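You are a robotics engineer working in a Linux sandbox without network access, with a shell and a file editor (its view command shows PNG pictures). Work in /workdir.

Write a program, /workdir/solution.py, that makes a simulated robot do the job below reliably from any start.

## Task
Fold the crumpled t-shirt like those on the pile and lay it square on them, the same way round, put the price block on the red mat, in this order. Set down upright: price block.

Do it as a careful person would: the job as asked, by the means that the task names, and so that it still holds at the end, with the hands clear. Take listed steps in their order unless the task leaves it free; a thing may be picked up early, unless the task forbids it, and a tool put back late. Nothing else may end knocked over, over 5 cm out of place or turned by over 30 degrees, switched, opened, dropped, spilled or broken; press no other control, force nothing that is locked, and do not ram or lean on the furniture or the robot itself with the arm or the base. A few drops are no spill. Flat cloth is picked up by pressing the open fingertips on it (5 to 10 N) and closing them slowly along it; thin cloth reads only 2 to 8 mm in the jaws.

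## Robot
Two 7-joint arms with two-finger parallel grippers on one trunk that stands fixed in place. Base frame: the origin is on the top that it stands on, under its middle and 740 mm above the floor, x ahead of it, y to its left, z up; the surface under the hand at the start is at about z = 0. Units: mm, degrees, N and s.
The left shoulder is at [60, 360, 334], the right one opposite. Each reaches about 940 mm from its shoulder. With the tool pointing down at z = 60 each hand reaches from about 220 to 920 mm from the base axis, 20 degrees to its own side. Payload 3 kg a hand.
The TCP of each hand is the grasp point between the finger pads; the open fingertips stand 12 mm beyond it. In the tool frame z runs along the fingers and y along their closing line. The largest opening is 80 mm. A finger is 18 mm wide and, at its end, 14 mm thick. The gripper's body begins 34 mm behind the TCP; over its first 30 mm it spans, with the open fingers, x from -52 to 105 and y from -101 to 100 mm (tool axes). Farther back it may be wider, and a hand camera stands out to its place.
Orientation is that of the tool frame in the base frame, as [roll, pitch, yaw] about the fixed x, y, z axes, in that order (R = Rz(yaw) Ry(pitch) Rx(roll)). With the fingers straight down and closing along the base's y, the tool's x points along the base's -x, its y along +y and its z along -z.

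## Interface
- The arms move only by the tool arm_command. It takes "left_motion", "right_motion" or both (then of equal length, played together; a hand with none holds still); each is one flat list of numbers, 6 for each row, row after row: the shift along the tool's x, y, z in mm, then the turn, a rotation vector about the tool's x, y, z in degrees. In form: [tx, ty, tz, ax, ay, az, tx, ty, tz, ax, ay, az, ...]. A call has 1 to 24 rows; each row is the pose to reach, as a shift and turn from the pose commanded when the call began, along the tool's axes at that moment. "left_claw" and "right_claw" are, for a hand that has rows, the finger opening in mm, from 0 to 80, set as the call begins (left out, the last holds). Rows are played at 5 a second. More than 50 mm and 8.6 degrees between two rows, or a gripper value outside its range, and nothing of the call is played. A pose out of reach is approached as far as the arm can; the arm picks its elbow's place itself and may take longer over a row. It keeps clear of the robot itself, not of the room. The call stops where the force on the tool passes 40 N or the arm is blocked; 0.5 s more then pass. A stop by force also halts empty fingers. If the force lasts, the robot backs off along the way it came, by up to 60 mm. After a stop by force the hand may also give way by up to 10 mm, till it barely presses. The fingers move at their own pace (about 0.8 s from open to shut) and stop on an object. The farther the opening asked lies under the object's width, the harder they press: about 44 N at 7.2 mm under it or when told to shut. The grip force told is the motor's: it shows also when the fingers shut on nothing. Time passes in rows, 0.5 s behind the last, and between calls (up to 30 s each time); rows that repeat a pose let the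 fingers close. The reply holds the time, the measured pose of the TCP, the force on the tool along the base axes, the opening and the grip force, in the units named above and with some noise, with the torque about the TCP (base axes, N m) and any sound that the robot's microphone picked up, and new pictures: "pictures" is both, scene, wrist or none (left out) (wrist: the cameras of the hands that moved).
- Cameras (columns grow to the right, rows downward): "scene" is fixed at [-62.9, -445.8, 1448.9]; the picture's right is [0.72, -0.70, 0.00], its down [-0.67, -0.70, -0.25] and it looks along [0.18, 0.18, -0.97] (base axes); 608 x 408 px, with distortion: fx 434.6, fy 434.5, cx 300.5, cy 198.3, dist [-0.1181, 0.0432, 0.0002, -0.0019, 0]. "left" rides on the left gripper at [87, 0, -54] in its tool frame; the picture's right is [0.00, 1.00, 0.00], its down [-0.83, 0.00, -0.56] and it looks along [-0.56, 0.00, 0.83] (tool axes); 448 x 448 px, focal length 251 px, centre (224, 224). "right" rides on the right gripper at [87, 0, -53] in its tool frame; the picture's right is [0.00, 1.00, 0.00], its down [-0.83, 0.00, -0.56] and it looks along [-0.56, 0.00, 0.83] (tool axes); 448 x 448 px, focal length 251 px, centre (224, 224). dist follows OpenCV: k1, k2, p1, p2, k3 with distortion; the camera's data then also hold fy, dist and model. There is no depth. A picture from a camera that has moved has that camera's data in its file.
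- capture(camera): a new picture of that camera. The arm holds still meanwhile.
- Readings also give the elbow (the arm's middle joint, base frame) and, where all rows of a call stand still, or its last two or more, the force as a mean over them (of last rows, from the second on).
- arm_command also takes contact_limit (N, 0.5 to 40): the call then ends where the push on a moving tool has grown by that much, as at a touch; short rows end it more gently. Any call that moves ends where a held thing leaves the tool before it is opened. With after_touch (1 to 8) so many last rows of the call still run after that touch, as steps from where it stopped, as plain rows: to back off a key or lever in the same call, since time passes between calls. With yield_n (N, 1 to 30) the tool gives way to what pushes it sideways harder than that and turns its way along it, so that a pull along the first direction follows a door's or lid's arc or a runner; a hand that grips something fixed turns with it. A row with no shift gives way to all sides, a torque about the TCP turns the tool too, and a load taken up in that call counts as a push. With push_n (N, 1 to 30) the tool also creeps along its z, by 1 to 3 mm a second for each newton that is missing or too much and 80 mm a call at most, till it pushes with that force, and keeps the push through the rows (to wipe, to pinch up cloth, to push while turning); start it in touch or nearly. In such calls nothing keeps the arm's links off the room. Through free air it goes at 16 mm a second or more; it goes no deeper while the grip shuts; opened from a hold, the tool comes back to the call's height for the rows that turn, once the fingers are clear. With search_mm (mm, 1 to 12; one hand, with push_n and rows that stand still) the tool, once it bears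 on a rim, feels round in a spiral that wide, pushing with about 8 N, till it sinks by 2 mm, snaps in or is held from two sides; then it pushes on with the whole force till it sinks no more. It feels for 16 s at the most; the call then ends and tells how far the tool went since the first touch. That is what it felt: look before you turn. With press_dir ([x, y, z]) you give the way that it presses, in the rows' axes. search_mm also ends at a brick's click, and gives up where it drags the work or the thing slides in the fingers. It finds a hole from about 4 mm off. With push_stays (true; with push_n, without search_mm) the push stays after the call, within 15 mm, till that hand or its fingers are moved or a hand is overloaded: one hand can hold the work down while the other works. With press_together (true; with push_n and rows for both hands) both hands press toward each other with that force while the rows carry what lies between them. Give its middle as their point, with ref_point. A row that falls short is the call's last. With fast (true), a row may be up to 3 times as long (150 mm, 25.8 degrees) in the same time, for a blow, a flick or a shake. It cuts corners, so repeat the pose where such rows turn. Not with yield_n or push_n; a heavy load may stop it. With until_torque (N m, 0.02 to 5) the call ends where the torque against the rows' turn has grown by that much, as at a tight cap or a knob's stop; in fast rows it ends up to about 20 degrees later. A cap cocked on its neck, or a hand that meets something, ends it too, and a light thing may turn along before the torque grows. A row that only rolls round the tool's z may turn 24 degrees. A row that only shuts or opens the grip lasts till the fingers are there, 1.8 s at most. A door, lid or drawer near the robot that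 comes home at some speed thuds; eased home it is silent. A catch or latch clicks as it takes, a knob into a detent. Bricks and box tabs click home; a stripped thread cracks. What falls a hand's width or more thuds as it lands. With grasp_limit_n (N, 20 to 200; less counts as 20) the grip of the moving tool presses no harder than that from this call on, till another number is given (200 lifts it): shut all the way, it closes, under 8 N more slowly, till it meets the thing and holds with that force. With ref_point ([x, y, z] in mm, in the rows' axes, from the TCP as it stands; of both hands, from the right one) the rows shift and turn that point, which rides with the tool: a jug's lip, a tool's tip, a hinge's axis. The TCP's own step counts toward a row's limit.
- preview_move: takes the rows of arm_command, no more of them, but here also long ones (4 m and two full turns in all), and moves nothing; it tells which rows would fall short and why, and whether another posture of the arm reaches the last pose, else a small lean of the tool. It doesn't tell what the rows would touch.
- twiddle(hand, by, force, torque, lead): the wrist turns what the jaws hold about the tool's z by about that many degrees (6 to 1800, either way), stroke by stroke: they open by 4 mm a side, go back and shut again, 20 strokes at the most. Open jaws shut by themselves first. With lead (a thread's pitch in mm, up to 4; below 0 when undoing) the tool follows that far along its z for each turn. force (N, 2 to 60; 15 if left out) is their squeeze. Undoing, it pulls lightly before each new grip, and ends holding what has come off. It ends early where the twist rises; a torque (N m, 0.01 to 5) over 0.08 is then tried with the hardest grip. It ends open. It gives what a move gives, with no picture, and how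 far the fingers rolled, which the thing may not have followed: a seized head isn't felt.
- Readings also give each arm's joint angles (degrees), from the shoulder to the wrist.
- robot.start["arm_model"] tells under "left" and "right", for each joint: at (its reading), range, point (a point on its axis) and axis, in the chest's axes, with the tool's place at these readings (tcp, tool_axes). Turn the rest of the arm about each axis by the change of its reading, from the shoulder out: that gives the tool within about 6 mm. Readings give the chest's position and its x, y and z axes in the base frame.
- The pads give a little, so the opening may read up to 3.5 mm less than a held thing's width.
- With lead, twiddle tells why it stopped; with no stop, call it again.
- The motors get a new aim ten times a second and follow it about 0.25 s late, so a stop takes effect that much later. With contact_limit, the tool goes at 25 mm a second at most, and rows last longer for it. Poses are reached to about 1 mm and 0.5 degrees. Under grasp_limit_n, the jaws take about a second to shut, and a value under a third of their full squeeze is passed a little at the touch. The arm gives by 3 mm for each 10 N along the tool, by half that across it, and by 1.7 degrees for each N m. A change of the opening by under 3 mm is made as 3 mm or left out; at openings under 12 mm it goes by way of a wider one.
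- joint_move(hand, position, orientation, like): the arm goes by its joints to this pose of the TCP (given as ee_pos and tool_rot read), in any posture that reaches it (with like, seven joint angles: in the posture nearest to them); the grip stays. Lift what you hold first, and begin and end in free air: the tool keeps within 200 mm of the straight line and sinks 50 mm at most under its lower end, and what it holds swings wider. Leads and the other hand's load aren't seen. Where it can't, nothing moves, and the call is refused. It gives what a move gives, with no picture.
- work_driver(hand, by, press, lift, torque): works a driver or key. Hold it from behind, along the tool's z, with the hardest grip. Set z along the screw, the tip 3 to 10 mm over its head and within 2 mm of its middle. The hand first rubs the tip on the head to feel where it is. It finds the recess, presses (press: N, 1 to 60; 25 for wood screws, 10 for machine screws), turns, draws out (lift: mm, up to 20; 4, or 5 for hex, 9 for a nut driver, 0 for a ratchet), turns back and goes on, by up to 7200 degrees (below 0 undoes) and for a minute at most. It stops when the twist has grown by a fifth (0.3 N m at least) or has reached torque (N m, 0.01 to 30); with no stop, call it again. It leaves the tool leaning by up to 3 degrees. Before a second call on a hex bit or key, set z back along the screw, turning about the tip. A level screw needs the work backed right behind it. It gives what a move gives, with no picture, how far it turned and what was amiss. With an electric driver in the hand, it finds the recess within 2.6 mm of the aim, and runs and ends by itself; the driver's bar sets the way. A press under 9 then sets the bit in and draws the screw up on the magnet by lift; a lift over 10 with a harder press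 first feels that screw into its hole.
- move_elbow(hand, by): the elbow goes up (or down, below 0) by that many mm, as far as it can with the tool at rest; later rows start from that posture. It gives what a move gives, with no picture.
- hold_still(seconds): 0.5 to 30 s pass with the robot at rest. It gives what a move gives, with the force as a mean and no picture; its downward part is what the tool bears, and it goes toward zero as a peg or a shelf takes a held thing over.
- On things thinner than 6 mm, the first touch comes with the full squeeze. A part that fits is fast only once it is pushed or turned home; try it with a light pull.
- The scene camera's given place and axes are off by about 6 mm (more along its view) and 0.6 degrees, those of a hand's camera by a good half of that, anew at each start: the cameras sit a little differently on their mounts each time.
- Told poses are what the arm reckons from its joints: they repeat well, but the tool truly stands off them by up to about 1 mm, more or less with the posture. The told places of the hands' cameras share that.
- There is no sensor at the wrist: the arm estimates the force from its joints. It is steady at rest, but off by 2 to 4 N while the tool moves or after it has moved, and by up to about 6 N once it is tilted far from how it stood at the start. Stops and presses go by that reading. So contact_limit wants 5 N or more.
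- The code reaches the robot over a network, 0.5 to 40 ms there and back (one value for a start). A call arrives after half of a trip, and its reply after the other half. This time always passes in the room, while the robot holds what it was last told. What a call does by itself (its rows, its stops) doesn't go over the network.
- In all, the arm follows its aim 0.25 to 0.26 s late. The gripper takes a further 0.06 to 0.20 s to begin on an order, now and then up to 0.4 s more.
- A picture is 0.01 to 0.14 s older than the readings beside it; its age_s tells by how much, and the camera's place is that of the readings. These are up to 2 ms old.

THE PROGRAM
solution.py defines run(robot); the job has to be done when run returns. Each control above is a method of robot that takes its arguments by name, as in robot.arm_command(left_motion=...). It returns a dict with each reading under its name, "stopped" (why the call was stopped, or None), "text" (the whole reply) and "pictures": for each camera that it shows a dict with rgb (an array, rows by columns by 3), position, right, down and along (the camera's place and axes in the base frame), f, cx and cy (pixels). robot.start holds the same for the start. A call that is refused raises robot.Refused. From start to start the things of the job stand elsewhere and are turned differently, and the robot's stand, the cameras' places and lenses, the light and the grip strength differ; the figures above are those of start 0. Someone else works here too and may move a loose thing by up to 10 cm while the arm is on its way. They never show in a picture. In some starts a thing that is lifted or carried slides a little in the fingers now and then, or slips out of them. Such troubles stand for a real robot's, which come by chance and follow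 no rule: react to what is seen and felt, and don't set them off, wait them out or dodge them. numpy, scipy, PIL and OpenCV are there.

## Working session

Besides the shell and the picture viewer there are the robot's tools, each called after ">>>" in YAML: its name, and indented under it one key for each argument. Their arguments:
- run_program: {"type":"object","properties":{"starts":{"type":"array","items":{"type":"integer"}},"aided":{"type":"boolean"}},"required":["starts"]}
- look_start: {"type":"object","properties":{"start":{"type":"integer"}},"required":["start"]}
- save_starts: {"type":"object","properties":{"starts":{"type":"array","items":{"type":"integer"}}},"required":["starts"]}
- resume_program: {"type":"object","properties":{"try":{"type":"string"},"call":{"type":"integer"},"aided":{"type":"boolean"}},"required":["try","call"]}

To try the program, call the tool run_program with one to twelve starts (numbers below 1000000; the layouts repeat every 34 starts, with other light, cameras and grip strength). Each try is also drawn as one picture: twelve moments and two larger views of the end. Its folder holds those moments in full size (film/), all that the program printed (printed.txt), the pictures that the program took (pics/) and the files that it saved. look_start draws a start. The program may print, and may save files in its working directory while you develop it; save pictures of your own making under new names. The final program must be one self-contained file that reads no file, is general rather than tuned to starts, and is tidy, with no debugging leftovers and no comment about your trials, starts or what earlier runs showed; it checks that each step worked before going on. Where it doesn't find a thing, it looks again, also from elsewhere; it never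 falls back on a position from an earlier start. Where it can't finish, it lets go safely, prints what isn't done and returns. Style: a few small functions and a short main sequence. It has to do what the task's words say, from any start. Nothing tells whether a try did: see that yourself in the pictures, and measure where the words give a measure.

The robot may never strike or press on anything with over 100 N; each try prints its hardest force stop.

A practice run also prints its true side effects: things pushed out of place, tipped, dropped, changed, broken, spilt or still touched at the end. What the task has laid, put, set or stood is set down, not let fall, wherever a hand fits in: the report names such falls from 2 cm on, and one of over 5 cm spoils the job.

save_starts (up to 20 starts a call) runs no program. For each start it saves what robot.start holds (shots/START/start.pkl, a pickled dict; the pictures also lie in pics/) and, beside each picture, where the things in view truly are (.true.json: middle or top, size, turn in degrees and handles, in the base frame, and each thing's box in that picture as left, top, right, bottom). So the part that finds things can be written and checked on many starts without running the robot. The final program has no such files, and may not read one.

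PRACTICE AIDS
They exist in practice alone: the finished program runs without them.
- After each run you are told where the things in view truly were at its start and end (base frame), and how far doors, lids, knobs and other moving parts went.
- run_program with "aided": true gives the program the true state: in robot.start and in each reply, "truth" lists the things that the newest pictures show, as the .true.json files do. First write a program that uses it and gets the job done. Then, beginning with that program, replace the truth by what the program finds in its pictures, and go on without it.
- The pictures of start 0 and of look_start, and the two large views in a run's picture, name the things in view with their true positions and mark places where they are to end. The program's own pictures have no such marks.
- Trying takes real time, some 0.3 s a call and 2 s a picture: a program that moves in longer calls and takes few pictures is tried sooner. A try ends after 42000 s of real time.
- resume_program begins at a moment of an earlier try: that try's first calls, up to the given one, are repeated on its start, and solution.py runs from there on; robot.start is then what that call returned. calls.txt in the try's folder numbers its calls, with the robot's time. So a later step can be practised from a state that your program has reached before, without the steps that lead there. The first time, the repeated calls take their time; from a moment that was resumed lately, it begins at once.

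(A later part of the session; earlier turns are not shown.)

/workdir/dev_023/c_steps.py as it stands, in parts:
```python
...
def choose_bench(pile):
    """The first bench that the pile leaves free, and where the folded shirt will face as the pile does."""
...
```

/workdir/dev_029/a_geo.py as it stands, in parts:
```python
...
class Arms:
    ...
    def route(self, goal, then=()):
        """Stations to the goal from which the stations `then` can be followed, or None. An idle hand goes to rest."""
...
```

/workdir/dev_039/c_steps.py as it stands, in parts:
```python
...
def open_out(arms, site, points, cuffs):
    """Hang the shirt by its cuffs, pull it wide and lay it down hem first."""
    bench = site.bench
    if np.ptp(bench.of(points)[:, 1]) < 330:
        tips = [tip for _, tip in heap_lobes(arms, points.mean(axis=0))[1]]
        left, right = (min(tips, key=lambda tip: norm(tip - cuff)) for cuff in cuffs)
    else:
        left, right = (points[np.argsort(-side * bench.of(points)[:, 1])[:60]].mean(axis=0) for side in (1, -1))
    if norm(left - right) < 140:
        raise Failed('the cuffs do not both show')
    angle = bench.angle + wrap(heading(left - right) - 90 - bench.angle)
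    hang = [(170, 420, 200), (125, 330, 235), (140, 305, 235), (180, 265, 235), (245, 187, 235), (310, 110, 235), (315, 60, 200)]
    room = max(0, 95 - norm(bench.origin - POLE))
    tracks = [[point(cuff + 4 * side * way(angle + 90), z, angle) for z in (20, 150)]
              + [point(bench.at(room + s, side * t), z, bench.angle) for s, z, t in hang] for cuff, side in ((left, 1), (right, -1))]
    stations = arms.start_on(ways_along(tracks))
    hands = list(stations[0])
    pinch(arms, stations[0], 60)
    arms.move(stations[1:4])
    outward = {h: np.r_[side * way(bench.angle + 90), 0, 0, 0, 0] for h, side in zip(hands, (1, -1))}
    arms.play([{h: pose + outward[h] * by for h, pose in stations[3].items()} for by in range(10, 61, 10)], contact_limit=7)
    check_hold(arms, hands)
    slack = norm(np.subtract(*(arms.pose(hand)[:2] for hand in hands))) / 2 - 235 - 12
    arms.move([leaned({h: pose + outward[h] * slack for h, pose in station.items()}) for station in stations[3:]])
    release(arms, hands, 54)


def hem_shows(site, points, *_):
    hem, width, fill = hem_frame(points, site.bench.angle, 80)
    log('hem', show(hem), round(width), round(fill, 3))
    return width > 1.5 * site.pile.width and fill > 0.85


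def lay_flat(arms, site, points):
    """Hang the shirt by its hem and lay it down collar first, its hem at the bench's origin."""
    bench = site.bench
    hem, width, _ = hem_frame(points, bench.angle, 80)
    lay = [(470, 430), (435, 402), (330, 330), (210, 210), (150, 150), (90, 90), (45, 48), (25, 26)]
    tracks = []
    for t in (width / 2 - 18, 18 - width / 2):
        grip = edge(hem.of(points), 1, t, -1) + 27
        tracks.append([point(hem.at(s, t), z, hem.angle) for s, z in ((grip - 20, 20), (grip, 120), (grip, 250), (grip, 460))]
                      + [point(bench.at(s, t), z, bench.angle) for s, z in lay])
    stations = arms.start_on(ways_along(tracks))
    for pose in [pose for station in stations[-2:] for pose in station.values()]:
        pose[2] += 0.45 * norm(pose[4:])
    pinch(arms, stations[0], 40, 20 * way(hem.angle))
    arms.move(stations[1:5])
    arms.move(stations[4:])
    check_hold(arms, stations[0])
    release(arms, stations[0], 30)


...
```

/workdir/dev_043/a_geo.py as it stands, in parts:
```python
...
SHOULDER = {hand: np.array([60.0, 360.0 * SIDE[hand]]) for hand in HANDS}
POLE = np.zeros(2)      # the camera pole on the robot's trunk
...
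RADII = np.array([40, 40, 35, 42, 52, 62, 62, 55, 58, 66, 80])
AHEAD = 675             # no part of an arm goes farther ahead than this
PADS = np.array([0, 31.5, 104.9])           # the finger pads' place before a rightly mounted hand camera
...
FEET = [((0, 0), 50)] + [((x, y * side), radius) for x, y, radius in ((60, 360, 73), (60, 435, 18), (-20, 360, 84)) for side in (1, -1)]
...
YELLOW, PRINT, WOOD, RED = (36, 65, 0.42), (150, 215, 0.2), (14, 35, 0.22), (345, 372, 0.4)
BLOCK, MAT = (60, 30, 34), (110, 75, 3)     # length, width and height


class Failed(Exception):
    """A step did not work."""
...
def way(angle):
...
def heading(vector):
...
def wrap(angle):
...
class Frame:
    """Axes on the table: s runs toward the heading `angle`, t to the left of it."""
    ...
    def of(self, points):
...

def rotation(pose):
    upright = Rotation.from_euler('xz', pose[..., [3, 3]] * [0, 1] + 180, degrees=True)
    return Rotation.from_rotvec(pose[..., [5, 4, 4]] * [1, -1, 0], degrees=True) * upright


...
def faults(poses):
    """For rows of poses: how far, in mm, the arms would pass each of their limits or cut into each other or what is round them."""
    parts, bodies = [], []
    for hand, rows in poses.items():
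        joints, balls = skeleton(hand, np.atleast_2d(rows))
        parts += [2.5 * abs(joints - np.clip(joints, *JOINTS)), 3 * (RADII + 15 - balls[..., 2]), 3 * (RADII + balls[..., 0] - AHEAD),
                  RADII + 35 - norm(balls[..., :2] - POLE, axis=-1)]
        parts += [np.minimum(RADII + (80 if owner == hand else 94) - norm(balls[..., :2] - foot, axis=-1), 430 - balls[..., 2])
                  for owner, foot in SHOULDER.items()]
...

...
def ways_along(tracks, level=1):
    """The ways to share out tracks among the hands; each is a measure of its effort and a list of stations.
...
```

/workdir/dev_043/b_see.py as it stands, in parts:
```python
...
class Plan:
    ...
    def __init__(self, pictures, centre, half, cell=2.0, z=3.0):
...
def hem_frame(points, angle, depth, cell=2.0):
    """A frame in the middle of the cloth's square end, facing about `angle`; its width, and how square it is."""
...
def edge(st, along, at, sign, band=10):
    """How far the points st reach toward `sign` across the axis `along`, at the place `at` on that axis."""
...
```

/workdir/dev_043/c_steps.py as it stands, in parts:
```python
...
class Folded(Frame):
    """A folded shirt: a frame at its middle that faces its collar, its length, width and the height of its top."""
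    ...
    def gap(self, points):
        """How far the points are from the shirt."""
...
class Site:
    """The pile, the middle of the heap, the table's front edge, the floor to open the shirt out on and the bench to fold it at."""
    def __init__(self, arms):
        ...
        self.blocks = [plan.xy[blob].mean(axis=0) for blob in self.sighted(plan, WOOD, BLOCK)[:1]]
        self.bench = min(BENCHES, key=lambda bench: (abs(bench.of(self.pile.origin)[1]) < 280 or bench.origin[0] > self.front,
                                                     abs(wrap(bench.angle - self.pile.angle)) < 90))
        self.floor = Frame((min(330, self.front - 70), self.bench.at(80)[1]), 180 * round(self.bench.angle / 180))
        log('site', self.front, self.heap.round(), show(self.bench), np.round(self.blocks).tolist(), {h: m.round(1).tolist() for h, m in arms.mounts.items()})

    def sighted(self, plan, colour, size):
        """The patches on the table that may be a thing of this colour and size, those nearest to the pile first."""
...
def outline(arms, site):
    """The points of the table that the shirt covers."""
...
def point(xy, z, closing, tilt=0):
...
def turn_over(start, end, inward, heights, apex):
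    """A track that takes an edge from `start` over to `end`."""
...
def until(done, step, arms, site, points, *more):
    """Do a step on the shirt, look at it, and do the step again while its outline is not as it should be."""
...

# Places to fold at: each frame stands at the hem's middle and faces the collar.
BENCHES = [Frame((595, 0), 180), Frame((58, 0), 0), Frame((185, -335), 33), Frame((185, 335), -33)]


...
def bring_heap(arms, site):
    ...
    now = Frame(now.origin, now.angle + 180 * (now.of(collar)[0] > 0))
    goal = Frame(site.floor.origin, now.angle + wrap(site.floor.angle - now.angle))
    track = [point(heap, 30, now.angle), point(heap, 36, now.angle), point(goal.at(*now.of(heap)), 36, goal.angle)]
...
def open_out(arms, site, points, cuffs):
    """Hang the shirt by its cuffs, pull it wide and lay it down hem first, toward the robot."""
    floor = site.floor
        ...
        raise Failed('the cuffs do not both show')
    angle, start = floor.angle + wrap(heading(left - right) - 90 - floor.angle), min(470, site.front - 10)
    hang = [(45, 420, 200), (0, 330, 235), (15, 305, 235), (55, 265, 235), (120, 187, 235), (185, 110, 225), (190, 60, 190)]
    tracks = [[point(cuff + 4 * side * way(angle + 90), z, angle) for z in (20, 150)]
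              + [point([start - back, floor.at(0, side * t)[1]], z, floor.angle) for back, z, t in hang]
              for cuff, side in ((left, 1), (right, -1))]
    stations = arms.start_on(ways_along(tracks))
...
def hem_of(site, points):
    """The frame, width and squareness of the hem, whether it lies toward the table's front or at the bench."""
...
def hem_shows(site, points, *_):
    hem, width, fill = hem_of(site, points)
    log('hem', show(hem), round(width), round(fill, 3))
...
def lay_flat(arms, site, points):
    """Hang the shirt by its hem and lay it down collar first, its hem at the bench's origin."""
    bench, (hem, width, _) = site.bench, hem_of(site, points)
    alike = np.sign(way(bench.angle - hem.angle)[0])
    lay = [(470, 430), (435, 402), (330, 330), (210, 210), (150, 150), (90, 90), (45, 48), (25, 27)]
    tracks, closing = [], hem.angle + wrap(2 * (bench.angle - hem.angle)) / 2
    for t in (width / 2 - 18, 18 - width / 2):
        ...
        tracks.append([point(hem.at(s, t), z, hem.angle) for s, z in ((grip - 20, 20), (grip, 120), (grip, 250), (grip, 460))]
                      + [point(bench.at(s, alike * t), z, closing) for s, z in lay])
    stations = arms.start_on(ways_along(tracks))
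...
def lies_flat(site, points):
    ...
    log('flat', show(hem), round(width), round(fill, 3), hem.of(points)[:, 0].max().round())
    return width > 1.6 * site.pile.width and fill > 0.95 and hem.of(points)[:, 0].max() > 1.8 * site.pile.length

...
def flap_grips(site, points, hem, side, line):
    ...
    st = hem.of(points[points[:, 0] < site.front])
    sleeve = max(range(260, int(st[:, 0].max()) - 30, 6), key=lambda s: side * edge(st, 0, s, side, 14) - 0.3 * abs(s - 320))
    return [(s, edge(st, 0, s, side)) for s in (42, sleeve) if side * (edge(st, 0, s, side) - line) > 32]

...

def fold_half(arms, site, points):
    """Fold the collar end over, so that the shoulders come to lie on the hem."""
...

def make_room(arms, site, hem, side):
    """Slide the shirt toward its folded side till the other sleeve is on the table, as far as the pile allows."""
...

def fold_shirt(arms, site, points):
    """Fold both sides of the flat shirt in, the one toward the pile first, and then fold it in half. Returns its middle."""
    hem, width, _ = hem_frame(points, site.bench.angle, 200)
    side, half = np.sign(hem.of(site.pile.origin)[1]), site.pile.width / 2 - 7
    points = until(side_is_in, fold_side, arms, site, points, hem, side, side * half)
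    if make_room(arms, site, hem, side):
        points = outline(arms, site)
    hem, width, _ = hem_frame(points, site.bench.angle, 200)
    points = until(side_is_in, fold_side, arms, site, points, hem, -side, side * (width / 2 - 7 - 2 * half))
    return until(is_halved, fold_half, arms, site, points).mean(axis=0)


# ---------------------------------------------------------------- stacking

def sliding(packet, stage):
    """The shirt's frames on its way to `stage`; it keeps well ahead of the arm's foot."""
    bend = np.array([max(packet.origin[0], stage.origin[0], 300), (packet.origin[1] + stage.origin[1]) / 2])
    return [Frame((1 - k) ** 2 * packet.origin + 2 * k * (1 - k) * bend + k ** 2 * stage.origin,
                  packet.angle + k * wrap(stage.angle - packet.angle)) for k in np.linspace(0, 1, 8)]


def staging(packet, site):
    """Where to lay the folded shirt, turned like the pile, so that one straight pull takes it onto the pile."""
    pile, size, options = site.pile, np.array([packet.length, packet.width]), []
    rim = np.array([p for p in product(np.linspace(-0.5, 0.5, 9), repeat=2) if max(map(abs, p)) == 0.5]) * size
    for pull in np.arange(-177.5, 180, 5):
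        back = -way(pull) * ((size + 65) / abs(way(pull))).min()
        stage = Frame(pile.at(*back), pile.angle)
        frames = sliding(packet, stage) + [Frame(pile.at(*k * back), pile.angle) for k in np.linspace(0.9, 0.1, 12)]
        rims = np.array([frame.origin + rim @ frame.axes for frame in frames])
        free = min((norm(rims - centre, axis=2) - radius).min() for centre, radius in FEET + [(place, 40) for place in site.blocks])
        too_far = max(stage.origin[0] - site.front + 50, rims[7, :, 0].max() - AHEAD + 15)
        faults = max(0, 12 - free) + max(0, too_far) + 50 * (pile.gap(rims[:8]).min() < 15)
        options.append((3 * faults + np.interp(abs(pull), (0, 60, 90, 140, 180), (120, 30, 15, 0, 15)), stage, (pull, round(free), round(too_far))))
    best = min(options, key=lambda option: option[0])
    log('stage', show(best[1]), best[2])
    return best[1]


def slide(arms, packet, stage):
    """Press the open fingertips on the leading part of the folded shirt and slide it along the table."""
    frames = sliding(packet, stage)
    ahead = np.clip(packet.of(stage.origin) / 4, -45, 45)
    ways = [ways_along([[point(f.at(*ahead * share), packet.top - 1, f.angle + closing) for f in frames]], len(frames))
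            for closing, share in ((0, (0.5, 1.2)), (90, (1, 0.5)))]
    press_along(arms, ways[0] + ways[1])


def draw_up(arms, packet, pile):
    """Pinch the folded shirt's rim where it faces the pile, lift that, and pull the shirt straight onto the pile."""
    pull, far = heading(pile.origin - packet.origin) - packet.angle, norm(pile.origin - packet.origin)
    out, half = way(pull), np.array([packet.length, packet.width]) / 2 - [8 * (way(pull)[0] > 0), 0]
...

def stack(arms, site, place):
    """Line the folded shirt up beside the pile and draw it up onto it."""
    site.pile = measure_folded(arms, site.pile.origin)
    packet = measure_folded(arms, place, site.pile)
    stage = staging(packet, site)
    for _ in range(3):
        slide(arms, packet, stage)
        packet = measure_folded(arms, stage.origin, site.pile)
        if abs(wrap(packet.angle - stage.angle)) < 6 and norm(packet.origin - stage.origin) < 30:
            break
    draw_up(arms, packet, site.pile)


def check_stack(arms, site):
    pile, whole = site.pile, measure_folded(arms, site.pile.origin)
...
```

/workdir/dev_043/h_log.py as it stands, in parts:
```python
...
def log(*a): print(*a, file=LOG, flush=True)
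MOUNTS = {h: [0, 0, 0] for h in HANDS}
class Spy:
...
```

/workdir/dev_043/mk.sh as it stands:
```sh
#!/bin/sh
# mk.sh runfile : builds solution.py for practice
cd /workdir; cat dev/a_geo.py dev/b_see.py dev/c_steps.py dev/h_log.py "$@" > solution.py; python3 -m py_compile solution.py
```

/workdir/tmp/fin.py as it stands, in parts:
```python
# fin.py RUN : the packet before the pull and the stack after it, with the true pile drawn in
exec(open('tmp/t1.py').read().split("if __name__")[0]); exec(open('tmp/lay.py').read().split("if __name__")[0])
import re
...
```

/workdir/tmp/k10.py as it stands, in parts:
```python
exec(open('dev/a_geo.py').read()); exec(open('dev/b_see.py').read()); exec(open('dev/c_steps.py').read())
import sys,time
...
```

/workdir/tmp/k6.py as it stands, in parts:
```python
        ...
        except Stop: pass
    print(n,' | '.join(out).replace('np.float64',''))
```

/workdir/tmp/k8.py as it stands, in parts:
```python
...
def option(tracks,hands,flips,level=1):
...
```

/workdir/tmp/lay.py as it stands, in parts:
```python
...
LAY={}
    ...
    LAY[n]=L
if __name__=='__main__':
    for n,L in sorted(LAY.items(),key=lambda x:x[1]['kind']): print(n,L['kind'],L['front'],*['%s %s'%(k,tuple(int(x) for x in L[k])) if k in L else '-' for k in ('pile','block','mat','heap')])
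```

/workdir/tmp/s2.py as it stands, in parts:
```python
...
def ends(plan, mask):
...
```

```bash
cd /workdir && python3 - <<'E'
import re
p='dev/c_steps.py'; s=open(p).read()
def sub(a,b,n=1):
    global s
    assert s.count(a)>=1,a
    s=s.replace(a,b)
def func(name,new):
    global s
    m=re.search(r'^def %s\(.*?(?=^(def |class |# ----|\Z))'%name,s,re.S|re.M); assert m,name
    s=s[:m.start()]+(new.strip('\n')+'\n\n\n' if new else '')+s[m.end():]
sub('''        self.bench = min(BENCHES, key=lambda bench: (abs(bench.of(self.pile.origin)[1]) < 280 or bench.origin[0] > self.front,
                                                     abs(wrap(bench.angle - self.pile.angle)) < 90))
        self.floor = Frame((min(330, self.front - 70), self.bench.at(80)[1]), 180 * round(self.bench.angle / 180))
''','''        self.bench = choose_bench(self.pile, self.front)
        self.floor = Frame((345, 1.3 * self.bench.origin[1]), self.bench.angle)
''')
sub('''    def sighted(self''','''    def clash(self, frames, size, clear_of_pile=False):
        """How far cloth of this size, at these frames, would run into something or off the table."""
        rims = np.array([frame.origin + RIM * size @ frame.axes for frame in frames])
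        gaps = [norm(rims - centre, axis=2) - radius for centre, radius in FEET + [(place, 40) for place in self.blocks]]
        gaps += [self.pile.gap(rims) - 10] * clear_of_pile
        over_edge = max(rims[..., 0].max() - min(self.front + 20, AHEAD - 15), self.front - TABLE[0] - rims[..., 0].min(),
                        abs(rims[..., 1]).max() - TABLE[1])
        return max(0, 12 - np.min(gaps)) + max(0, over_edge)

    def sighted(self''')
sub('''# Places to fold at: each frame stands at the hem's middle and faces the collar.
BENCHES = [Frame((595, 0), 180), Frame((58, 0), 0), Frame((185, -335), 33), Frame((185, 335), -33)]
''','''def choose_bench(pile, front):
    """The place to fold at, as a frame that stands at the hem's middle and faces the collar."""
    if abs(pile.origin[1]) < 350:
        return Frame((180, -225 * np.sign(pile.origin[1])), 0)
    if front > 610 and abs(wrap(pile.angle)) < 90:
        return Frame((595, 0), 180)
    return Frame((np.clip(front - 402, 58, 90), 0), 0)
''')
sub("goal = Frame(site.floor.origin, now.angle","goal = Frame(np.minimum(site.floor.origin, (site.front - 70, np.inf)), now.angle")
sub("pull it wide and lay it down hem first, toward the robot.","pull it wide and lay it down hem first.")
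sub('''    angle, start = floor.angle + wrap(heading(left - right) - 90 - floor.angle), min(470, site.front - 10)
    hang = [(45, 420, 200), (0, 330, 235), (15, 305, 235), (55, 265, 235), (120, 187, 235), (185, 110, 225), (190, 60, 190)]
''','''    angle = floor.angle + wrap(heading(left - right) - 90 - floor.angle)
    hang = [(-80, 420, 200), (-125, 330, 235), (-110, 305, 235), (-70, 265, 235), (-5, 187, 235), (60, 110, 225), (65, 60, 190)]
''')
sub('''              + [point([start - back, floor.at(0, side * t)[1]], z, floor.angle) for back, z, t in hang]
              for cuff''','''              + [point(floor.at(s, side * t), z, floor.angle) for s, z, t in hang] for cuff''')
func('hem_of','')
sub("hem, width, fill = hem_of(site, points)","hem, width, fill = hem_frame(points, site.bench.angle, 80)")
sub('''    bench, (hem, width, _) = site.bench, hem_of(site, points)
    alike = np.sign(way(bench.angle - hem.angle)[0])
''','''    bench, (hem, width, _) = site.bench, hem_frame(points, site.bench.angle, 80)
''')
sub("tracks, closing = [], hem.angle + wrap(2 * (bench.angle - hem.angle)) / 2","tracks = []")
sub("point(bench.at(s, alike * t), z, closing)","point(bench.at(s, t), z, bench.angle)")
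sub('''    return width > 1.6 * site.pile.width and fill > 0.95 and hem.of(points)[:, 0].max() > 1.8 * site.pile.length''',
'''    laid_out = hem.of(points)[:, 0].max() > 1.8 * site.pile.length or points[:, 0].max() > site.front > hem.at(300)[0]
    return width > 1.6 * site.pile.width and fill > 0.95 and laid_out''')
sub("sleeve = max(range(260, int(st[:, 0].max()) - 30, 6)","sleeve = max(range(260, max(int(st[:, 0].max()) - 30, 262), 6)")
sub("for s in (42, sleeve) if","for s in (max(42, 104 - hem.origin[0]), sleeve) if")
func('fold_half','''
def strip_rim(hem):
    return Frame(hem.at(STRIP[0] / 2), hem.angle)


def folding_place(site, strip):
    """The nearest place for the strip where all of it is on the table and there is room for the hands at both its ends."""
    def cost(place):
        grips = place.origin + [[-175, 75], [-175, -75], [155, 75], [155, -75]] @ place.axes
        return (cramp(grips, 215) + 3 * site.clash([place], STRIP, True) + 0.1 * norm(place.origin - strip.origin)
                + 0.3 * abs(place.angle - strip.angle - 5 * np.sign(site.pile.origin[1])))

    places = [Frame(strip.origin + shift, strip.angle + turn)
              for shift in product(range(-90, 61, 15), range(-100, 101, 25)) for turn in range(-90, 91, 6)]
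    best = min(places, key=cost)
    log('place', show(strip), round(cost(strip)), show(best), round(cost(best)))
    return best if cost(best) < cost(strip) - 30 else strip


def line_up(arms, site, points):
    """Slide the strip, by both hands, to where it can be folded in half."""
    hem = hem_frame(points, site.bench.angle, 280)[0]
    strip = Frame(hem.at(STRIP[0] / 2), hem.angle)
    place = folding_place(site, strip)
    if place is not strip:
        frames = route(strip, place, (strip.origin + place.origin) / 2 + [30, 0])
        spots = max(195 - strip.origin[0], -150), min(site.front - 35 - strip.origin[0], 125)
        press_along(arms, [way for closing in (0, 90) for way in ways_along(
            [[point(f.at(s), 20, f.angle + closing) for f in frames] for s in spots], len(frames))])
    site.bench = Frame(place.at(-STRIP[0] / 2), place.angle)


def fold_half(arms, site, points):
    """Fold the collar end over, so that the shoulders come to lie on the hem."""
    hem, width, fill = hem_frame(points, site.bench.angle, 300)
    st, inward, tracks = hem.of(points), hem.angle + 180, []
    left, right = (edge(st, 0, st[:, 0].max() - 56, side) for side in (1, -1))
    for half in max((left - right) / 2 - 15, 72) * np.array([1, -1]):
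        t = (left + right) / 2 + half
        top = edge(st, 1, t, 1)
        flap = max(38, hem.at(top, t)[0] + 26 - site.front)
        start, end = hem.at(top - flap, t), hem.at(flap + 6, 1.04 * half)
        log('strip', show(hem), round(width), round(fill, 3), st[:, 0].max().round(), round(top), round(flap), round(t))
        tracks.append([point(start - 25 * way(inward), 21, inward, 3), point(start, 24, inward)]
                      + turn_over(start, end, inward, (24, 34), 135) + [point(end + (flap - 6) * way(inward), 42, inward, 22)])
    lead(arms, tracks, 50, 35, slack=12, wipe=1)
''')
func('strip_rim',''); func('make_room','')
func('fold_shirt','''
def fold_shirt(arms, site, points):
    """Fold both sides of the flat shirt in, the one toward the pile first, and then fold it in half. Returns its middle."""
    hem, width, _ = hem_frame(points, site.bench.angle, 200)
    side, half = np.sign(hem.of(site.pile.origin)[1]), site.pile.width / 2 - 7
    points = until(side_is_in, fold_side, arms, site, points, hem, side, side * half)
    hem, width, _ = hem_frame(points, site.bench.angle, 200)
    points = until(side_is_in, fold_side, arms, site, points, hem, -side, side * (width / 2 - 7 - 2 * half))
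    bench = site.bench
    line_up(arms, site, points)
    if norm(bench.origin - site.bench.origin) > 40:
        points = outline(arms, site)
    return until(is_halved, fold_half, arms, site, points).mean(axis=0)
''')
func('sliding','')
func('staging','''
def sliding(packet, stage):
    """The shirt's frames on its way to `stage`; where it passes an arm's foot, it keeps well ahead of it."""
    bend = (packet.origin + stage.origin) / 2
    if abs(stage.origin[1] - packet.origin[1]) > 150:
        bend[0] = max(packet.origin[0], stage.origin[0], 300)
    return route(packet, stage, bend)


def staging(site, packet, far_side=False):
    """Where to lay the folded shirt, turned like the pile, for one straight pull onto it; and how ill that goes.

    The pull is best by a corner of the fold, and fair by a side. The open collar end must not lead.
    """
    pile, size, options = site.pile, np.array([packet.length, packet.width]), []
    for pull in np.arange(-177.5, 180, 5):
        stage = Frame(pile.at(*-way(pull) * ((size / abs(way(pull))).min() + 105)), pile.angle)
        faults = site.clash(route(stage, pile)[:-1], size) + (0 if far_side else site.clash(sliding(packet, stage), size, True))
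        cost = 3 * faults + np.interp(abs(pull), (0, 70, 90, 145, 180), (300, 45, 25, 0, 20))
        options.append((cost + cramp([pile.at(*rim_grip(packet, pull))], 180), stage, (pull, round(faults))))
    best = min(options, key=lambda option: option[0])
    log('stage', far_side, show(best[1]), round(best[0]), best[2])
    return best[:2]


def crossing(site, packet, goal):
    """How to tow the folded shirt over the pile to `goal`: the frames at both ends, the bend between them and the leading side."""
    size, across, options = np.array([packet.length, packet.width]), site.pile.origin[1], []
    for ahead, bulge, pull in product(range(260, 380, 15), range(260, 460, 20), (145, -145)):
        start, bend = np.array([ahead, 0.25 * across]), np.array([bulge, 0.8 * across])
        start, end = Frame(start, heading(bend - start) - pull), Frame(goal.origin, heading(goal.origin - bend) - pull)
        turns = abs(wrap(start.angle - packet.angle)) + abs(wrap(end.angle - goal.angle)) + abs(wrap(end.angle - start.angle))
        options.append((3 * site.clash(route(start, end, bend, 14), size) + 0.3 * turns, start, end, bend, pull))
    best = min(options, key=lambda option: option[0])
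    log('cross', round(best[0]), show(best[1]), show(best[2]), *best[3:])
    return best[1:]
''')
func('draw_up','''
def slide_to(arms, site, packet, stage):
    """Slide the folded shirt until it lies at `stage`, and return it as it then lies."""
    for _ in range(3):
        if abs(wrap(packet.angle - stage.angle)) < 7 and norm(packet.origin - stage.origin) < 25:
            break
        slide(arms, packet, stage)
        packet = measure_folded(arms, stage.origin, site.pile)
    return packet


def rim_grip(packet, pull, inside=32):
    """The place near the folded shirt's rim by which a pull in this direction does not turn it; its sleeves make the collar end heavy."""
    heavy, half = np.array([12, 0]), np.array([packet.length, packet.width]) / 2
    return heavy + way(pull) * ((half - inside - heavy * np.sign(way(pull))) / abs(way(pull))).min()


def tow(arms, pile, packet, goal, pull, bend=None):
    """Pinch the folded shirt's rim on the side `pull`, lift that and tow the shirt to `goal`, over the pile or onto it."""
    grip, out = rim_grip(packet, pull), way(pull)
    width = min(norm(rim_grip(packet, pull, 0) - grip) + 18, 80)

    def at(frame, z, beyond=0, tilt=0):
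        return point(frame.at(*grip + beyond * out), z, frame.angle + pull + 180, tilt)

    log('draw', round(wrap(pull)), grip.round(), round(width))
    track, top = [at(packet, 22, width / 2, 8), at(packet, 40), at(packet, pile.top + 70, 25)], pile.top
    for frame in route(packet, goal, bend, round(norm(goal.origin - packet.origin) / 85) + 1)[1:-1]:
        if pile.gap(frame.at(*grip)) > 30 and norm(frame.origin - goal.origin) < norm(pile.origin - goal.origin):
            top = 0
        track.append(at(frame, top + 78))
    track += [at(goal, top + 62, -18), at(goal, top + 52, 5), at(goal, top + 35, 19), at(goal, top + 37, 39)]
    lead(arms, [track], width, 30, slack=18, wipe=1)
''')
func('stack','''
def stack(arms, site, place):
    """Line the folded shirt up beside the pile and tow it up onto it, from the far side if the near one has no room."""
    pile = site.pile = measure_folded(arms, site.pile.origin)
    packet = measure_folded(arms, place, pile)
    (cost, stage), (far_cost, far_stage) = (staging(site, packet, far_side) for far_side in (False, True))
    if cost > far_cost + CROSS:
        stage = far_stage
        start, end, bend, pull = crossing(site, packet, stage)
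        tow(arms, pile, slide_to(arms, site, packet, start), end, pull, bend)
        packet = measure_folded(arms, end.origin, pile)
    packet = slide_to(arms, site, packet, stage)
    tow(arms, pile, packet, pile, heading(pile.origin - packet.origin) - pile.angle)
''')
open(p,'w').write(s)
p='dev/a_geo.py'; s=open(p).read()
sub("AHEAD = 675             # no part of an arm goes farther ahead than this","BEHIND, AHEAD = -255, 675           # no part of an arm goes farther back or ahead than this\nTABLE = (740, 1040)                 # the table's depth, and how far to the side it is used")
sub("3 * (RADII + balls[..., 0] - AHEAD),\n                  RADII + 35","RADII + 35".join(["3 * (RADII + balls[..., 0] - AHEAD),\n                  RADII - balls[..., 0] + BEHIND, ",""]))
sub("BLOCK, MAT = (60, 30, 34), (110, 75, 3)     # length, width and height\n","""BLOCK, MAT = (60, 30, 34), (110, 75, 3)     # length, width and height
STRIP = np.array([425, 189])                # the shirt with both sides folded in
RIM = np.array([p for p in product(np.linspace(-0.5, 0.5, 9), repeat=2) if max(map(abs, p)) == 0.5])
""")
sub("def rotation(pose):",'''def route(start, goal, bend=None, count=8):
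    """Frames from one frame to another, on a curve that leans toward the place `bend`."""
    bend = (start.origin + goal.origin) / 2 if bend is None else bend
    return [Frame((1 - k) ** 2 * start.origin + 2 * k * (1 - k) * bend + k ** 2 * goal.origin,
                  start.angle + k * wrap(goal.angle - start.angle)) for k in np.linspace(0, 1, count)]


def cramp(places, least):
    """How much nearer than `least` these places for a hand are to the pole or an arm's foot."""
    return np.maximum(least - norm(np.array(places)[:, None] - [POLE, *SHOULDER.values()], axis=2), 0).sum()


def rotation(pose):''')
open(p,'w').write(s)
E
sed -i 's/^MOUNTS = /CROSS = 60\nMOUNTS = /' dev/h_log.py
cat > tmp/k9.py <<'E'
# the whole chain's planning on drawn outlines
exec(open('dev/a_geo.py').read()); exec(open('dev/b_see.py').read()); exec(open('dev/c_steps.py').read()); exec(open('tmp/lay.py').read().split("if __name__")[0])
import sys,time
CROSS=60
show=lambda f:'%s %.0f'%(f.origin.round().astype(int).tolist(),f.angle)
out=[]
def log(*a): out.append(' '.join(map(str,a if a[0]!='  ways' else ['e/w',*a[1][0][1:]])))
def lead(arms,tracks,*a,**k): ways_along(tracks)
def press_along(arms,ways): pass
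class Stop(Exception): pass
class FA:
    def start_on(s,ways): raise Stop()
def pts(f,poly,front):
    m=np.zeros((300,300),np.uint8); cv2.fillPoly(m,[np.int32([(t/2+150,s/2+20) for s,t in poly])],1); i,j=np.nonzero(m)
    P=f.origin+np.c_[(i-20)*2,(j-150)*2]@f.axes; return P[P[:,0]<front+12]
def sidep(open_): return [(0,161),(265,161),(270,205),(365,190),(425,65),(437,50)] if open_ else [(0,92),(412,92),(425,65),(437,50)]
poly=lambda l,r: sidep(l)+[(s,-t) for s,t in sidep(r)[::-1]]
def fold(o,a,l=222,w=186):
    P=Folded.__new__(Folded); Frame.__init__(P,o,a); P.length,P.width,P.top=l,w,33; return P
def slide_to(arms,site,packet,stage): slide(arms,packet,stage); return fold(stage.origin,stage.angle)
steps=sys.argv[1]
for n in map(int,sys.argv[2:]):
    L=LAY[n]; site=Site.__new__(Site); p=L.get('pile') or {10:(255,130,170),23:(215,140,160),25:(190,140,-170),11:(300,-520,0),26:(300,-520,0)}[n]
    P=site.pile=fold(p[:2],p[2],225); site.blocks=[np.array(L['block'][:2])]; F=site.front=L['front']
    b=site.bench=choose_bench(P,F); site.floor=Frame((345,1.3*b.origin[1]),b.angle); side=int(np.sign(b.of(P.origin)[1]))
    def go(name,f,*a):
        out.clear()
        if name[0] in steps or name=='line':
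            try: f(FA(),*a)
            except Stop: pass
            if name[0] in steps: print(n,name,' | '.join(out).replace('np.float64','').replace('  ',' ')[:420])
    heap_lobes=lambda a,p:(0,[(0,site.floor.at(0,t)) for t in (108,-108)])
    go('open',open_out,site,np.array([site.floor.origin]),[site.floor.at(0,t) for t in (108,-108)])
    go('flat',lay_flat,site,pts(Frame(site.floor.at(-105),b.angle),[(0,160),(150,160),(150,240),(230,240),(230,-240),(150,-240),(150,-160),(0,-160)],F))
    go('side1',fold_side,site,pts(b,poly(1,1),F),b,side,side*86)
    go('side2',fold_side,site,pts(b,poly(side<0,side>0),F),b,-side,-side*86)
    go('line',line_up,site,pts(b,poly(0,0),F)); b=site.bench
    go('half',fold_half,site,pts(b,poly(0,0),F))
    state=[P,fold(b.at(100),b.angle+180)]
    def measure_folded(arms,c,beside=None):
        if state: return state.pop(0)
        return fold(c,last_goal[0].angle)
    last_goal=[]; _tow=globals().get('_tow',tow)
    def tow(arms,pile,packet,goal,*a): last_goal[:]=[goal]; _tow(arms,pile,packet,goal,*a)
    go('tow',stack,site,0)
E
time python3 tmp/k9.py ofslht 9 7 ; python3 tmp/k9.py lht 6 33 27 20 12
```

```text
9 open e/w 58 16
9 flat e/w 165 88
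9 side1  grip 42 137 86 |  grip 302 175 86 | e/w 25 0
9 side2  grip 42 -139 -86 |  grip 302 -177 -86 | e/w 74 14
9 line place [392, -225] 0 252 [392, -225] 78 22 | e/w 67 20 | e/w 95 30
9 half strip [348, -433] 78 188 0.994 436.0 418 38 78 | strip [348, -433] 78 188 0.994 436.0 419 38 -78 | e/w 74 8
9 tow stage False [127, -184] 158 46 ((-87.5), 6) | stage True [278, 381] 158 25 ((102.5), 2) | e/w 14 0 | e/w 15 0 | draw -87 [ 15. -61.] 50 | e/w 33 5
7 open e/w 53 11
7 flat e/w 97 33
7 side1  grip 42 137 86 |  grip 320 173 86 | e/w 54 7
7 side2  grip 42 -139 -86 |  grip 320 -173 -86 | e/w 54 7
7 line place [282, 0] 0 180 [296, -25] 66 21 | e/w 102 31 | e/w 39 4
7 half strip [210, -219] 66 188 0.993 436.0 419 38 78 | strip [210, -219] 66 188 0.993 436.0 419 38 -78 | e/w 74 16
7 tow stage False [148, 868] 162 98 ((107.5), 22) | stage True [-73, 885] 162 1 ((142.5), 0) | cross 53 [350, 142] 233 [-73, 885] 280 [360. 454.4] -145 | e/w 10 0 | e/w 10 0 | draw -145 [-75. -61.] 62 | e/w 35 8 | e/w 11 0 | e/w 11 0 | draw 142 [-67. 61.] 71 | e/w 44 9
6 line place [382, 0] 180 2 [382, 0] 174 0
6 half strip [595, 0] 180 188 0.989 436.0 417 38 78 | strip [595, 0] 180 188 0.989 436.0 419 38 -78 | e/w 62 25
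6 tow stage False [532, -233] 5 1 ((-142.5), 0) | stage True [532, -233] 5 1 ((-142.5), 0) | e/w 11 0 | e/w 11 0 | draw -142 [-67. -61.] 71 | e/w 34 7
33 line place [302, 0] 0 136 [318, -25] 60 19 | e/w 75 11 | e/w 35 4
33 half strip [211, -209] 60 188 0.989 436.0 417 38 78 | strip [211, -209] 60 188 0.989 436.0 419 38 -78 | e/w 64 7
33 tow stage False [320, 281] -159 28 ((-87.5), 0) | stage True [-58, 742] -159 10 ((122.5), 0) | e/w 16 7 | e/w 8 0 | draw -88 [ 15. -61.] 50 | e/w 50 9
27 line place [270, 0] 0 333 [270, 0] 78 22 | e/w 126 51 | e/w 44 4
27 half strip [226, -208] 78 188 0.996 436.0 418 38 78 | strip [226, -208] 78 188 0.996 436.0 419 38 -78 | e/w 88 21
27 tow stage False [296, 385] -169 83 ((-67.5), 10) | stage True [-160, 853] -169 6 ((132.5), 0) | cross 82 [260, 160] 211 [-160, 853] 295 [420. 512.] -145 | e/w 18 6 | e/w 8 1 | draw -145 [-75. -61.] 62 | e/w 133 78 | e/w 27 11 | e/w 34 13 | draw 132 [-44. 61.] 61 | e/w 31 6
20 line place [270, 0] 0 471 [270, 0] 84 24 | e/w 164 83 | e/w 54 5
20 half strip [248, -211] 84 188 0.994 436.0 419 38 78 | strip [248, -211] 84 188 0.994 436.0 419 38 -78 | e/w 90 22
20 tow stage False [20, 858] 172 156 ((102.5), 34) | stage True [-246, 769] 172 36 ((152.5), 2) | cross 210 [260, 141] -85 [-246, 769] 10 [440. 450.4] 145 | e/w 15 4 | e/w 7 0 | draw 145 [-75. 61.] 62 | e/w 283 227 | e/w 170 117 | e/w 171 109 | draw 152 [-79. 47.] 54 | e/w 58 18
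12 line place [392, -225] 0 240 [392, -225] 78 22 | e/w 58 11 | e/w 95 28
12 half strip [348, -433] 78 188 0.994 436.0 418 38 78 | strip [348, -433] 78 188 0.994 436.0 419 38 -78 | e/w 74 8
12 tow stage False [174, -128] 173 19 ((-102.5), 0) | stage True [174, -128] 173 19 ((-102.5), 0) | e/w 14 0 | e/w 14 0 | draw -102 [ -2. -61.] 51 | e/w 21 6
real	0m26.390s
user	0m48.264s
sys	0m0.687s
```

```bash
cd /workdir && cat > tmp/k11.py <<'E'
import sys; sys.argv=['','x']
exec(open('tmp/k9.py').read())
site=Site.__new__(Site); site.pile=fold((227,90),157); site.front=520
for x,y,a in [(180,-225,0),(180,-200,0),(200,-225,0),(200,-200,0),(185,-215,10),(195,-225,15),(175,-180,0),(185,-195,10),(200,-240,20),(180,-170,-8)]:
    b=site.bench=Frame((x,y),a); res=[]
    for f,args in ((lay_flat,(pts(Frame((240,-290),0),[(0,160),(150,160),(150,240),(230,240),(230,-240),(150,-240),(150,-160),(0,-160)],520),)),(fold_side,(pts(b,poly(1,1),520),b,1,86)),(fold_side,(pts(b,poly(0,1),520),b,-1,-86))):
        out.clear()
        try: f(FA(),site,*args)
        except Stop: pass
        res.append(out[-1])
    print(x,y,a,res,round(site.pile.gap(np.array([b.at(s,161) for s in range(0,300,10)])).min()),b.at(412,-90).round())
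E
python3 tmp/k11.py
```

```text
180 -225 0 ['e/w 165 88', 'e/w 25 0', 'e/w 74 14'] 25 [ 592. -315.]
180 -200 0 ['e/w 166 88', 'e/w 24 0', 'e/w 58 7'] 1 [ 592. -290.]
200 -225 0 ['e/w 247 173', 'e/w 31 1', 'e/w 66 13'] 25 [ 612. -315.]
200 -200 0 ['e/w 249 173', 'e/w 31 1', 'e/w 52 7'] 1 [ 612. -290.]
185 -215 10 ['e/w 188 118', 'e/w 23 0', 'e/w 44 3'] 0 [ 606. -232.]
195 -225 15 ['e/w 211 142', 'e/w 24 0', 'e/w 42 2'] 0 [ 616. -205.]
175 -180 0 ['e/w 143 67', 'e/w 22 0', 'e/w 47 7'] 0 [ 587. -270.]
185 -195 10 ['e/w 187 118', 'e/w 23 0', 'e/w 38 2'] 0 [ 606. -212.]
200 -240 20 ['e/w 204 141', 'e/w 26 0', 'e/w 40 1'] 0 [ 618. -184.]
180 -170 -8 ['e/w 183 100', 'e/w 21 0', 'e/w 54 11'] 0 [ 575. -316.]
```

```bash
cd /workdir && python3 - <<'E'
p='dev/c_steps.py'; s=open(p).read()
a="+ [point(bench.at(s, t), z, bench.angle) for s, z in lay])"
assert a in s
s=s.replace(a,"+ [point(np.minimum(bench.at(s, t), (AHEAD - 100, np.inf)), z, bench.angle) for s, z in lay])")
s=s.replace("        return Frame((595, 0), 180)","        return Frame((595, 0), 180)")
open(p,'w').write(s)
E
python3 tmp/k9.py f 9 6 7; sh dev/mk.sh dev/main.py
```

```text
9 flat e/w 98 39
6 flat e/w 38 6
7 flat e/w 97 33
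```

>>> run_program:
  starts: [6,19,7,24,33,5,2,27,9,12]
  aided: true

```text
start 6: the program ran to its end; ended at 284 s after 151 calls; force stops 0; side effects: shop shirt is still touched; picture: runs/045_start6/film.png
truly, at the start (base frame, mm): yellow t-shirt middle [210.0, -62.0, 28.0], its own corners (two of the hem, then the upper outer ends) [[150.0, -35.0, 2.0], [165.0, -126.0, 2.0], [191.0, -157.0, 1.0], [179.0, 26.0, 1.0]], the middle of its top edge [305.0, -98.0, 2.0], 21% lying open; price block middle [93.0, -698.0, 17.0], turned -29.0 degrees; red mat top [25.0, -575.0, 3.0], turned -90.0 degrees; folded yellow t-shirt middle [248.0, -493.0, 31.0], turned -85.0 degrees; folded yellow t-shirt middle [253.0, -481.0, 10.0], turned -88.0 degrees
truly, at the end (base frame, mm): yellow t-shirt middle [214.0, -483.0, 56.0], its own corners (two of the hem, then the upper outer ends) [[295.0, -424.0, 51.0], [296.0, -497.0, 50.0], [231.0, -560.0, 52.0], [188.0, -414.0, 56.0]], the middle of its top edge [327.0, -458.0, 43.0], 26% lying open; price block middle [23.0, -576.0, 20.0], turned -105.0 degrees; red mat top [25.0, -575.0, 3.0], turned -90.0 degrees
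Done.

start 19: the program ran to its end; ended at 275 s after 151 calls; force stops 0; side effects: none; picture: runs/045_start19/film.png
truly, at the start (base frame, mm): yellow t-shirt middle [235.0, -67.0, 28.0], its own corners (two of the hem, then the upper outer ends) [[173.0, -47.0, 2.0], [198.0, -135.0, 2.0], [227.0, -164.0, 1.0], [195.0, 17.0, 1.0]], the middle of its top edge [334.0, -92.0, 2.0], 21% lying open; price block middle [144.0, -635.0, 17.0], turned 40.0 degrees; red mat top [25.0, -575.0, 3.0], turned -90.0 degrees; folded yellow t-shirt middle [349.0, -563.0, 31.0], turned -109.0 degrees; folded yellow t-shirt middle [358.0, -561.0, 10.0], turned -112.0 degrees
truly, at the end (base frame, mm): yellow t-shirt middle [342.0, -562.0, 55.0], its own corners (two of the hem, then the upper outer ends) [[460.0, -575.0, 51.0], [408.0, -626.0, 51.0], [339.0, -596.0, 57.0], [309.0, -480.0, 50.0]], the middle of its top edge [439.0, -603.0, 49.0], 27% lying open; price block middle [26.0, -575.0, 20.0], turned 90.0 degrees; red mat top [25.0, -575.0, 3.0], turned -90.0 degrees
Done.

start 7: the program ran to its end; ended at 283 s after 134 calls; force stops 0; side effects: none; picture: runs/045_start7/film.png
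truly, at the start (base frame, mm): yellow t-shirt middle [161.0, 88.0, 28.0], its own corners (two of the hem, then the upper outer ends) [[226.0, 78.0, 2.0], [187.0, 161.0, 2.0], [154.0, 184.0, 1.0], [215.0, 12.0, 1.0]], the middle of its top edge [60.0, 97.0, 2.0], 20% lying open; price block middle [374.0, 684.0, 17.0], turned -89.0 degrees; red mat top [375.0, 575.0, 3.0], turned 90.0 degrees; folded yellow t-shirt middle [145.0, 568.0, 31.0], turned 72.0 degrees; folded yellow t-shirt middle [136.0, 566.0, 10.0], turned 70.0 degrees
truly, at the end (base frame, mm): yellow t-shirt middle [361.0, 149.0, 13.0], its own corners (two of the hem, then the upper outer ends) [[325.0, 56.0, 14.0], [282.0, 96.0, 9.0], [375.0, 127.0, 21.0], [366.0, 155.0, 10.0]], the middle of its top edge [304.0, 52.0, 10.0], 27% lying open
Stopped, because the arms cannot reach there. Not done: lay it square on the pile; put the price block on the red mat.

start 24: the program ran to its end; ended at 338 s after 159 calls; force stops 2, the hardest at 42 N; side effects: none; picture: runs/045_start24/film.png
truly, at the start (base frame, mm): yellow t-shirt middle [170.0, 127.0, 28.0], its own corners (two of the hem, then the upper outer ends) [[235.0, 119.0, 2.0], [195.0, 201.0, 2.0], [160.0, 223.0, 1.0], [226.0, 52.0, 1.0]], the middle of its top edge [69.0, 133.0, 2.0], 21% lying open; price block middle [386.0, 724.0, 17.0], turned 60.0 degrees; red mat top [375.0, 575.0, 3.0], turned 90.0 degrees; folded yellow t-shirt middle [148.0, 555.0, 31.0], turned 88.0 degrees; folded yellow t-shirt middle [138.0, 554.0, 10.0], turned 86.0 degrees
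truly, at the end (base frame, mm): yellow t-shirt middle [-135.0, 788.0, 12.0], its own corners (two of the hem, then the upper outer ends) [[-244.0, 759.0, 9.0], [-222.0, 835.0, 11.0], [-149.0, 901.0, 6.0], [-70.0, 725.0, 10.0]], the middle of its top edge [-240.0, 752.0, 13.0], 27% lying open; price block middle [386.0, 724.0, 17.0], turned 60.0 degrees; red mat top [375.0, 575.0, 3.0], turned 90.0 degrees
Stopped, because the arms cannot reach there. Not done: lay it square on the pile; put the price block on the red mat.

start 33: the program ran to its end; ended at 320 s after 166 calls; force stops 0; side effects: none; picture: runs/045_start33/film.png
truly, at the start (base frame, mm): yellow t-shirt middle [303.0, 66.0, 28.0], its own corners (two of the hem, then the upper outer ends) [[358.0, 30.0, 2.0], [357.0, 122.0, 2.0], [336.0, 157.0, 1.0], [320.0, -26.0, 1.0]], the middle of its top edge [214.0, 116.0, 2.0], 20% lying open; price block middle [331.0, 747.0, 17.0], turned 28.0 degrees; red mat top [425.0, 525.0, 3.0], turned 90.0 degrees; folded yellow t-shirt middle [204.0, 548.0, 31.0], turned 111.0 degrees; folded yellow t-shirt middle [196.0, 540.0, 10.0], turned 109.0 degrees
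truly, at the end (base frame, mm): yellow t-shirt middle [213.0, 549.0, 54.0], its own corners (two of the hem, then the upper outer ends) [[142.0, 477.0, 49.0], [133.0, 558.0, 49.0], [169.0, 614.0, 51.0], [251.0, 483.0, 51.0]], the middle of its top edge [108.0, 509.0, 43.0], 29% lying open; price block middle [427.0, 524.0, 20.0], turned 45.0 degrees; red mat top [425.0, 525.0, 3.0], turned 90.0 degrees
Done.

start 5: the program ran to its end; ended at 336 s after 169 calls; force stops 0; side effects: none; picture: runs/045_start5/film.png
truly, at the start (base frame, mm): yellow t-shirt middle [196.0, 23.0, 28.0], its own corners (two of the hem, then the upper outer ends) [[261.0, 25.0, 2.0], [208.0, 99.0, 2.0], [171.0, 116.0, 1.0], [262.0, -42.0, 1.0]], the middle of its top edge [94.0, 13.0, 2.0], 20% lying open; price block middle [390.0, 743.0, 17.0], turned -70.0 degrees; red mat top [375.0, 575.0, 3.0], turned 90.0 degrees; folded yellow t-shirt middle [158.0, 601.0, 31.0], turned 113.0 degrees; folded yellow t-shirt middle [150.0, 594.0, 10.0], turned 110.0 degrees
truly, at the end (base frame, mm): yellow t-shirt middle [165.0, 604.0, 55.0], its own corners (two of the hem, then the upper outer ends) [[84.0, 555.0, 51.0], [68.0, 606.0, 52.0], [133.0, 568.0, 60.0], [220.0, 547.0, 54.0]], the middle of its top edge [67.0, 568.0, 50.0], 26% lying open; price block middle [376.0, 572.0, 20.0], turned -90.0 degrees; red mat top [375.0, 575.0, 3.0], turned 90.0 degrees
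Done.

start 2: the program ran to its end; ended at 275 s after 133 calls; force stops 0; side effects: none; picture: runs/045_start2/film.png
truly, at the start (base frame, mm): yellow t-shirt middle [143.0, 95.0, 28.0], its own corners (two of the hem, then the upper outer ends) [[208.0, 103.0, 2.0], [148.0, 172.0, 2.0], [109.0, 186.0, 1.0], [215.0, 36.0, 1.0]], the middle of its top edge [43.0, 75.0, 2.0], 21% lying open; price block middle [382.0, 768.0, 17.0], turned 27.0 degrees; red mat top [375.0, 575.0, 3.0], turned 90.0 degrees; folded yellow t-shirt middle [61.0, 572.0, 31.0], turned 77.0 degrees; folded yellow t-shirt middle [51.0, 573.0, 10.0], turned 74.0 degrees
truly, at the end (base frame, mm): yellow t-shirt middle [359.0, 143.0, 12.0], its own corners (two of the hem, then the upper outer ends) [[311.0, 49.0, 11.0], [271.0, 95.0, 18.0], [363.0, 94.0, 23.0], [438.0, 99.0, 15.0]], the middle of its top edge [295.0, 65.0, 12.0], 27% lying open; price block middle [382.0, 768.0, 17.0], turned 27.0 degrees; red mat top [375.0, 575.0, 3.0], turned 90.0 degrees
Stopped, because the arms cannot reach there. Not done: lay it square on the pile; put the price block on the red mat.

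start 27: the program ran to its end; ended at 79 s after 46 calls; force stops 0; side effects: shop shirt on the floor; picture: runs/045_start27/film.png
truly, at the start (base frame, mm): yellow t-shirt middle [168.0, 60.0, 28.0], its own corners (two of the hem, then the upper outer ends) [[224.0, 27.0, 2.0], [218.0, 119.0, 2.0], [195.0, 152.0, 1.0], [190.0, -31.0, 1.0]], the middle of its top edge [76.0, 104.0, 2.0], 21% lying open; price block middle [345.0, 818.0, 17.0], turned -127.0 degrees; red mat top [325.0, 575.0, 3.0], turned 90.0 degrees; folded yellow t-shirt middle [127.0, 640.0, 31.0], turned 101.0 degrees; folded yellow t-shirt middle [116.0, 628.0, 10.0], turned 99.0 degrees
truly, at the end (base frame, mm): yellow t-shirt middle [369.0, -27.0, -723.0], its own corners (two of the hem, then the upper outer ends) [[383.0, -227.0, -719.0], [452.0, 44.0, -729.0], [378.0, 208.0, -739.0], [430.0, -184.0, -730.0]], the middle of its top edge [423.0, 4.0, -738.0], 31% lying open; price block middle [345.0, 818.0, 17.0], turned -127.0 degrees; red mat top [325.0, 575.0, 3.0], turned 90.0 degrees
Stopped, because it is not where it was seen before. Not done: fold the shirt; lay it square on the pile; put the price block on the red mat.

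start 9: the program ran to its end; ended at 269 s after 140 calls; force stops 0; side effects: none; picture: runs/045_start9/film.png
truly, at the start (base frame, mm): yellow t-shirt middle [288.0, -385.0, 28.0], its own corners (two of the hem, then the upper outer ends) [[343.0, -421.0, 2.0], [342.0, -329.0, 2.0], [321.0, -294.0, 1.0], [306.0, -477.0, 1.0]], the middle of its top edge [199.0, -336.0, 2.0], 21% lying open; price block middle [453.0, 296.0, 17.0], turned 5.0 degrees; red mat top [425.0, 125.0, 3.0], turned 90.0 degrees
truly, at the end (base frame, mm): yellow t-shirt middle [376.0, -292.0, 11.0], its own corners (two of the hem, then the upper outer ends) [[231.0, -442.0, 2.0], [253.0, -140.0, 6.0], [404.0, -70.0, 8.0], [420.0, -512.0, 9.0]], the middle of its top edge [392.0, -286.0, 6.0], 53% lying open; price block middle [453.0, 296.0, 17.0], turned 5.0 degrees; red mat top [425.0, 125.0, 3.0], turned 90.0 degrees
Stopped, because the step "lay flat" does not come out right. Not done: fold the shirt; lay it square on the pile; put the price block on the red mat.

start 12: the program ran to its end; ended at 287 s after 134 calls; force stops 0; side effects: none; picture: runs/045_start12/film.png
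truly, at the start (base frame, mm): yellow t-shirt middle [315.0, -203.0, 28.0], its own corners (two of the hem, then the upper outer ends) [[366.0, -245.0, 2.0], [375.0, -153.0, 2.0], [358.0, -116.0, 1.0], [322.0, -296.0, 1.0]], the middle of its top edge [232.0, -144.0, 2.0], 20% lying open; price block middle [436.0, 358.0, 17.0], turned -60.0 degrees; red mat top [425.0, 225.0, 3.0], turned 90.0 degrees; folded yellow t-shirt middle [273.0, 151.0, 31.0], turned 83.0 degrees
truly, at the end (base frame, mm): yellow t-shirt middle [394.0, -293.0, 12.0], its own corners (two of the hem, then the upper outer ends) [[248.0, -453.0, 2.0], [262.0, -142.0, 2.0], [411.0, -73.0, 1.0], [397.0, -511.0, 19.0]], the middle of its top edge [376.0, -281.0, 6.0], 52% lying open; price block middle [436.0, 358.0, 17.0], turned -60.0 degrees; red mat top [425.0, 225.0, 3.0], turned 90.0 degrees
Stopped, because the step "lay flat" does not come out right. Not done: fold the shirt; lay it square on the pile; put the price block on the red mat.
```

```bash
cd /workdir; python3 tmp/flat.py '^(flat|place|strip|folded \[(?!.*top (3[2-9]|28)$))' 0.8 8 045_start7 045_start24 045_start33 045_start5 045_start2
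```

```text
(no output)
```

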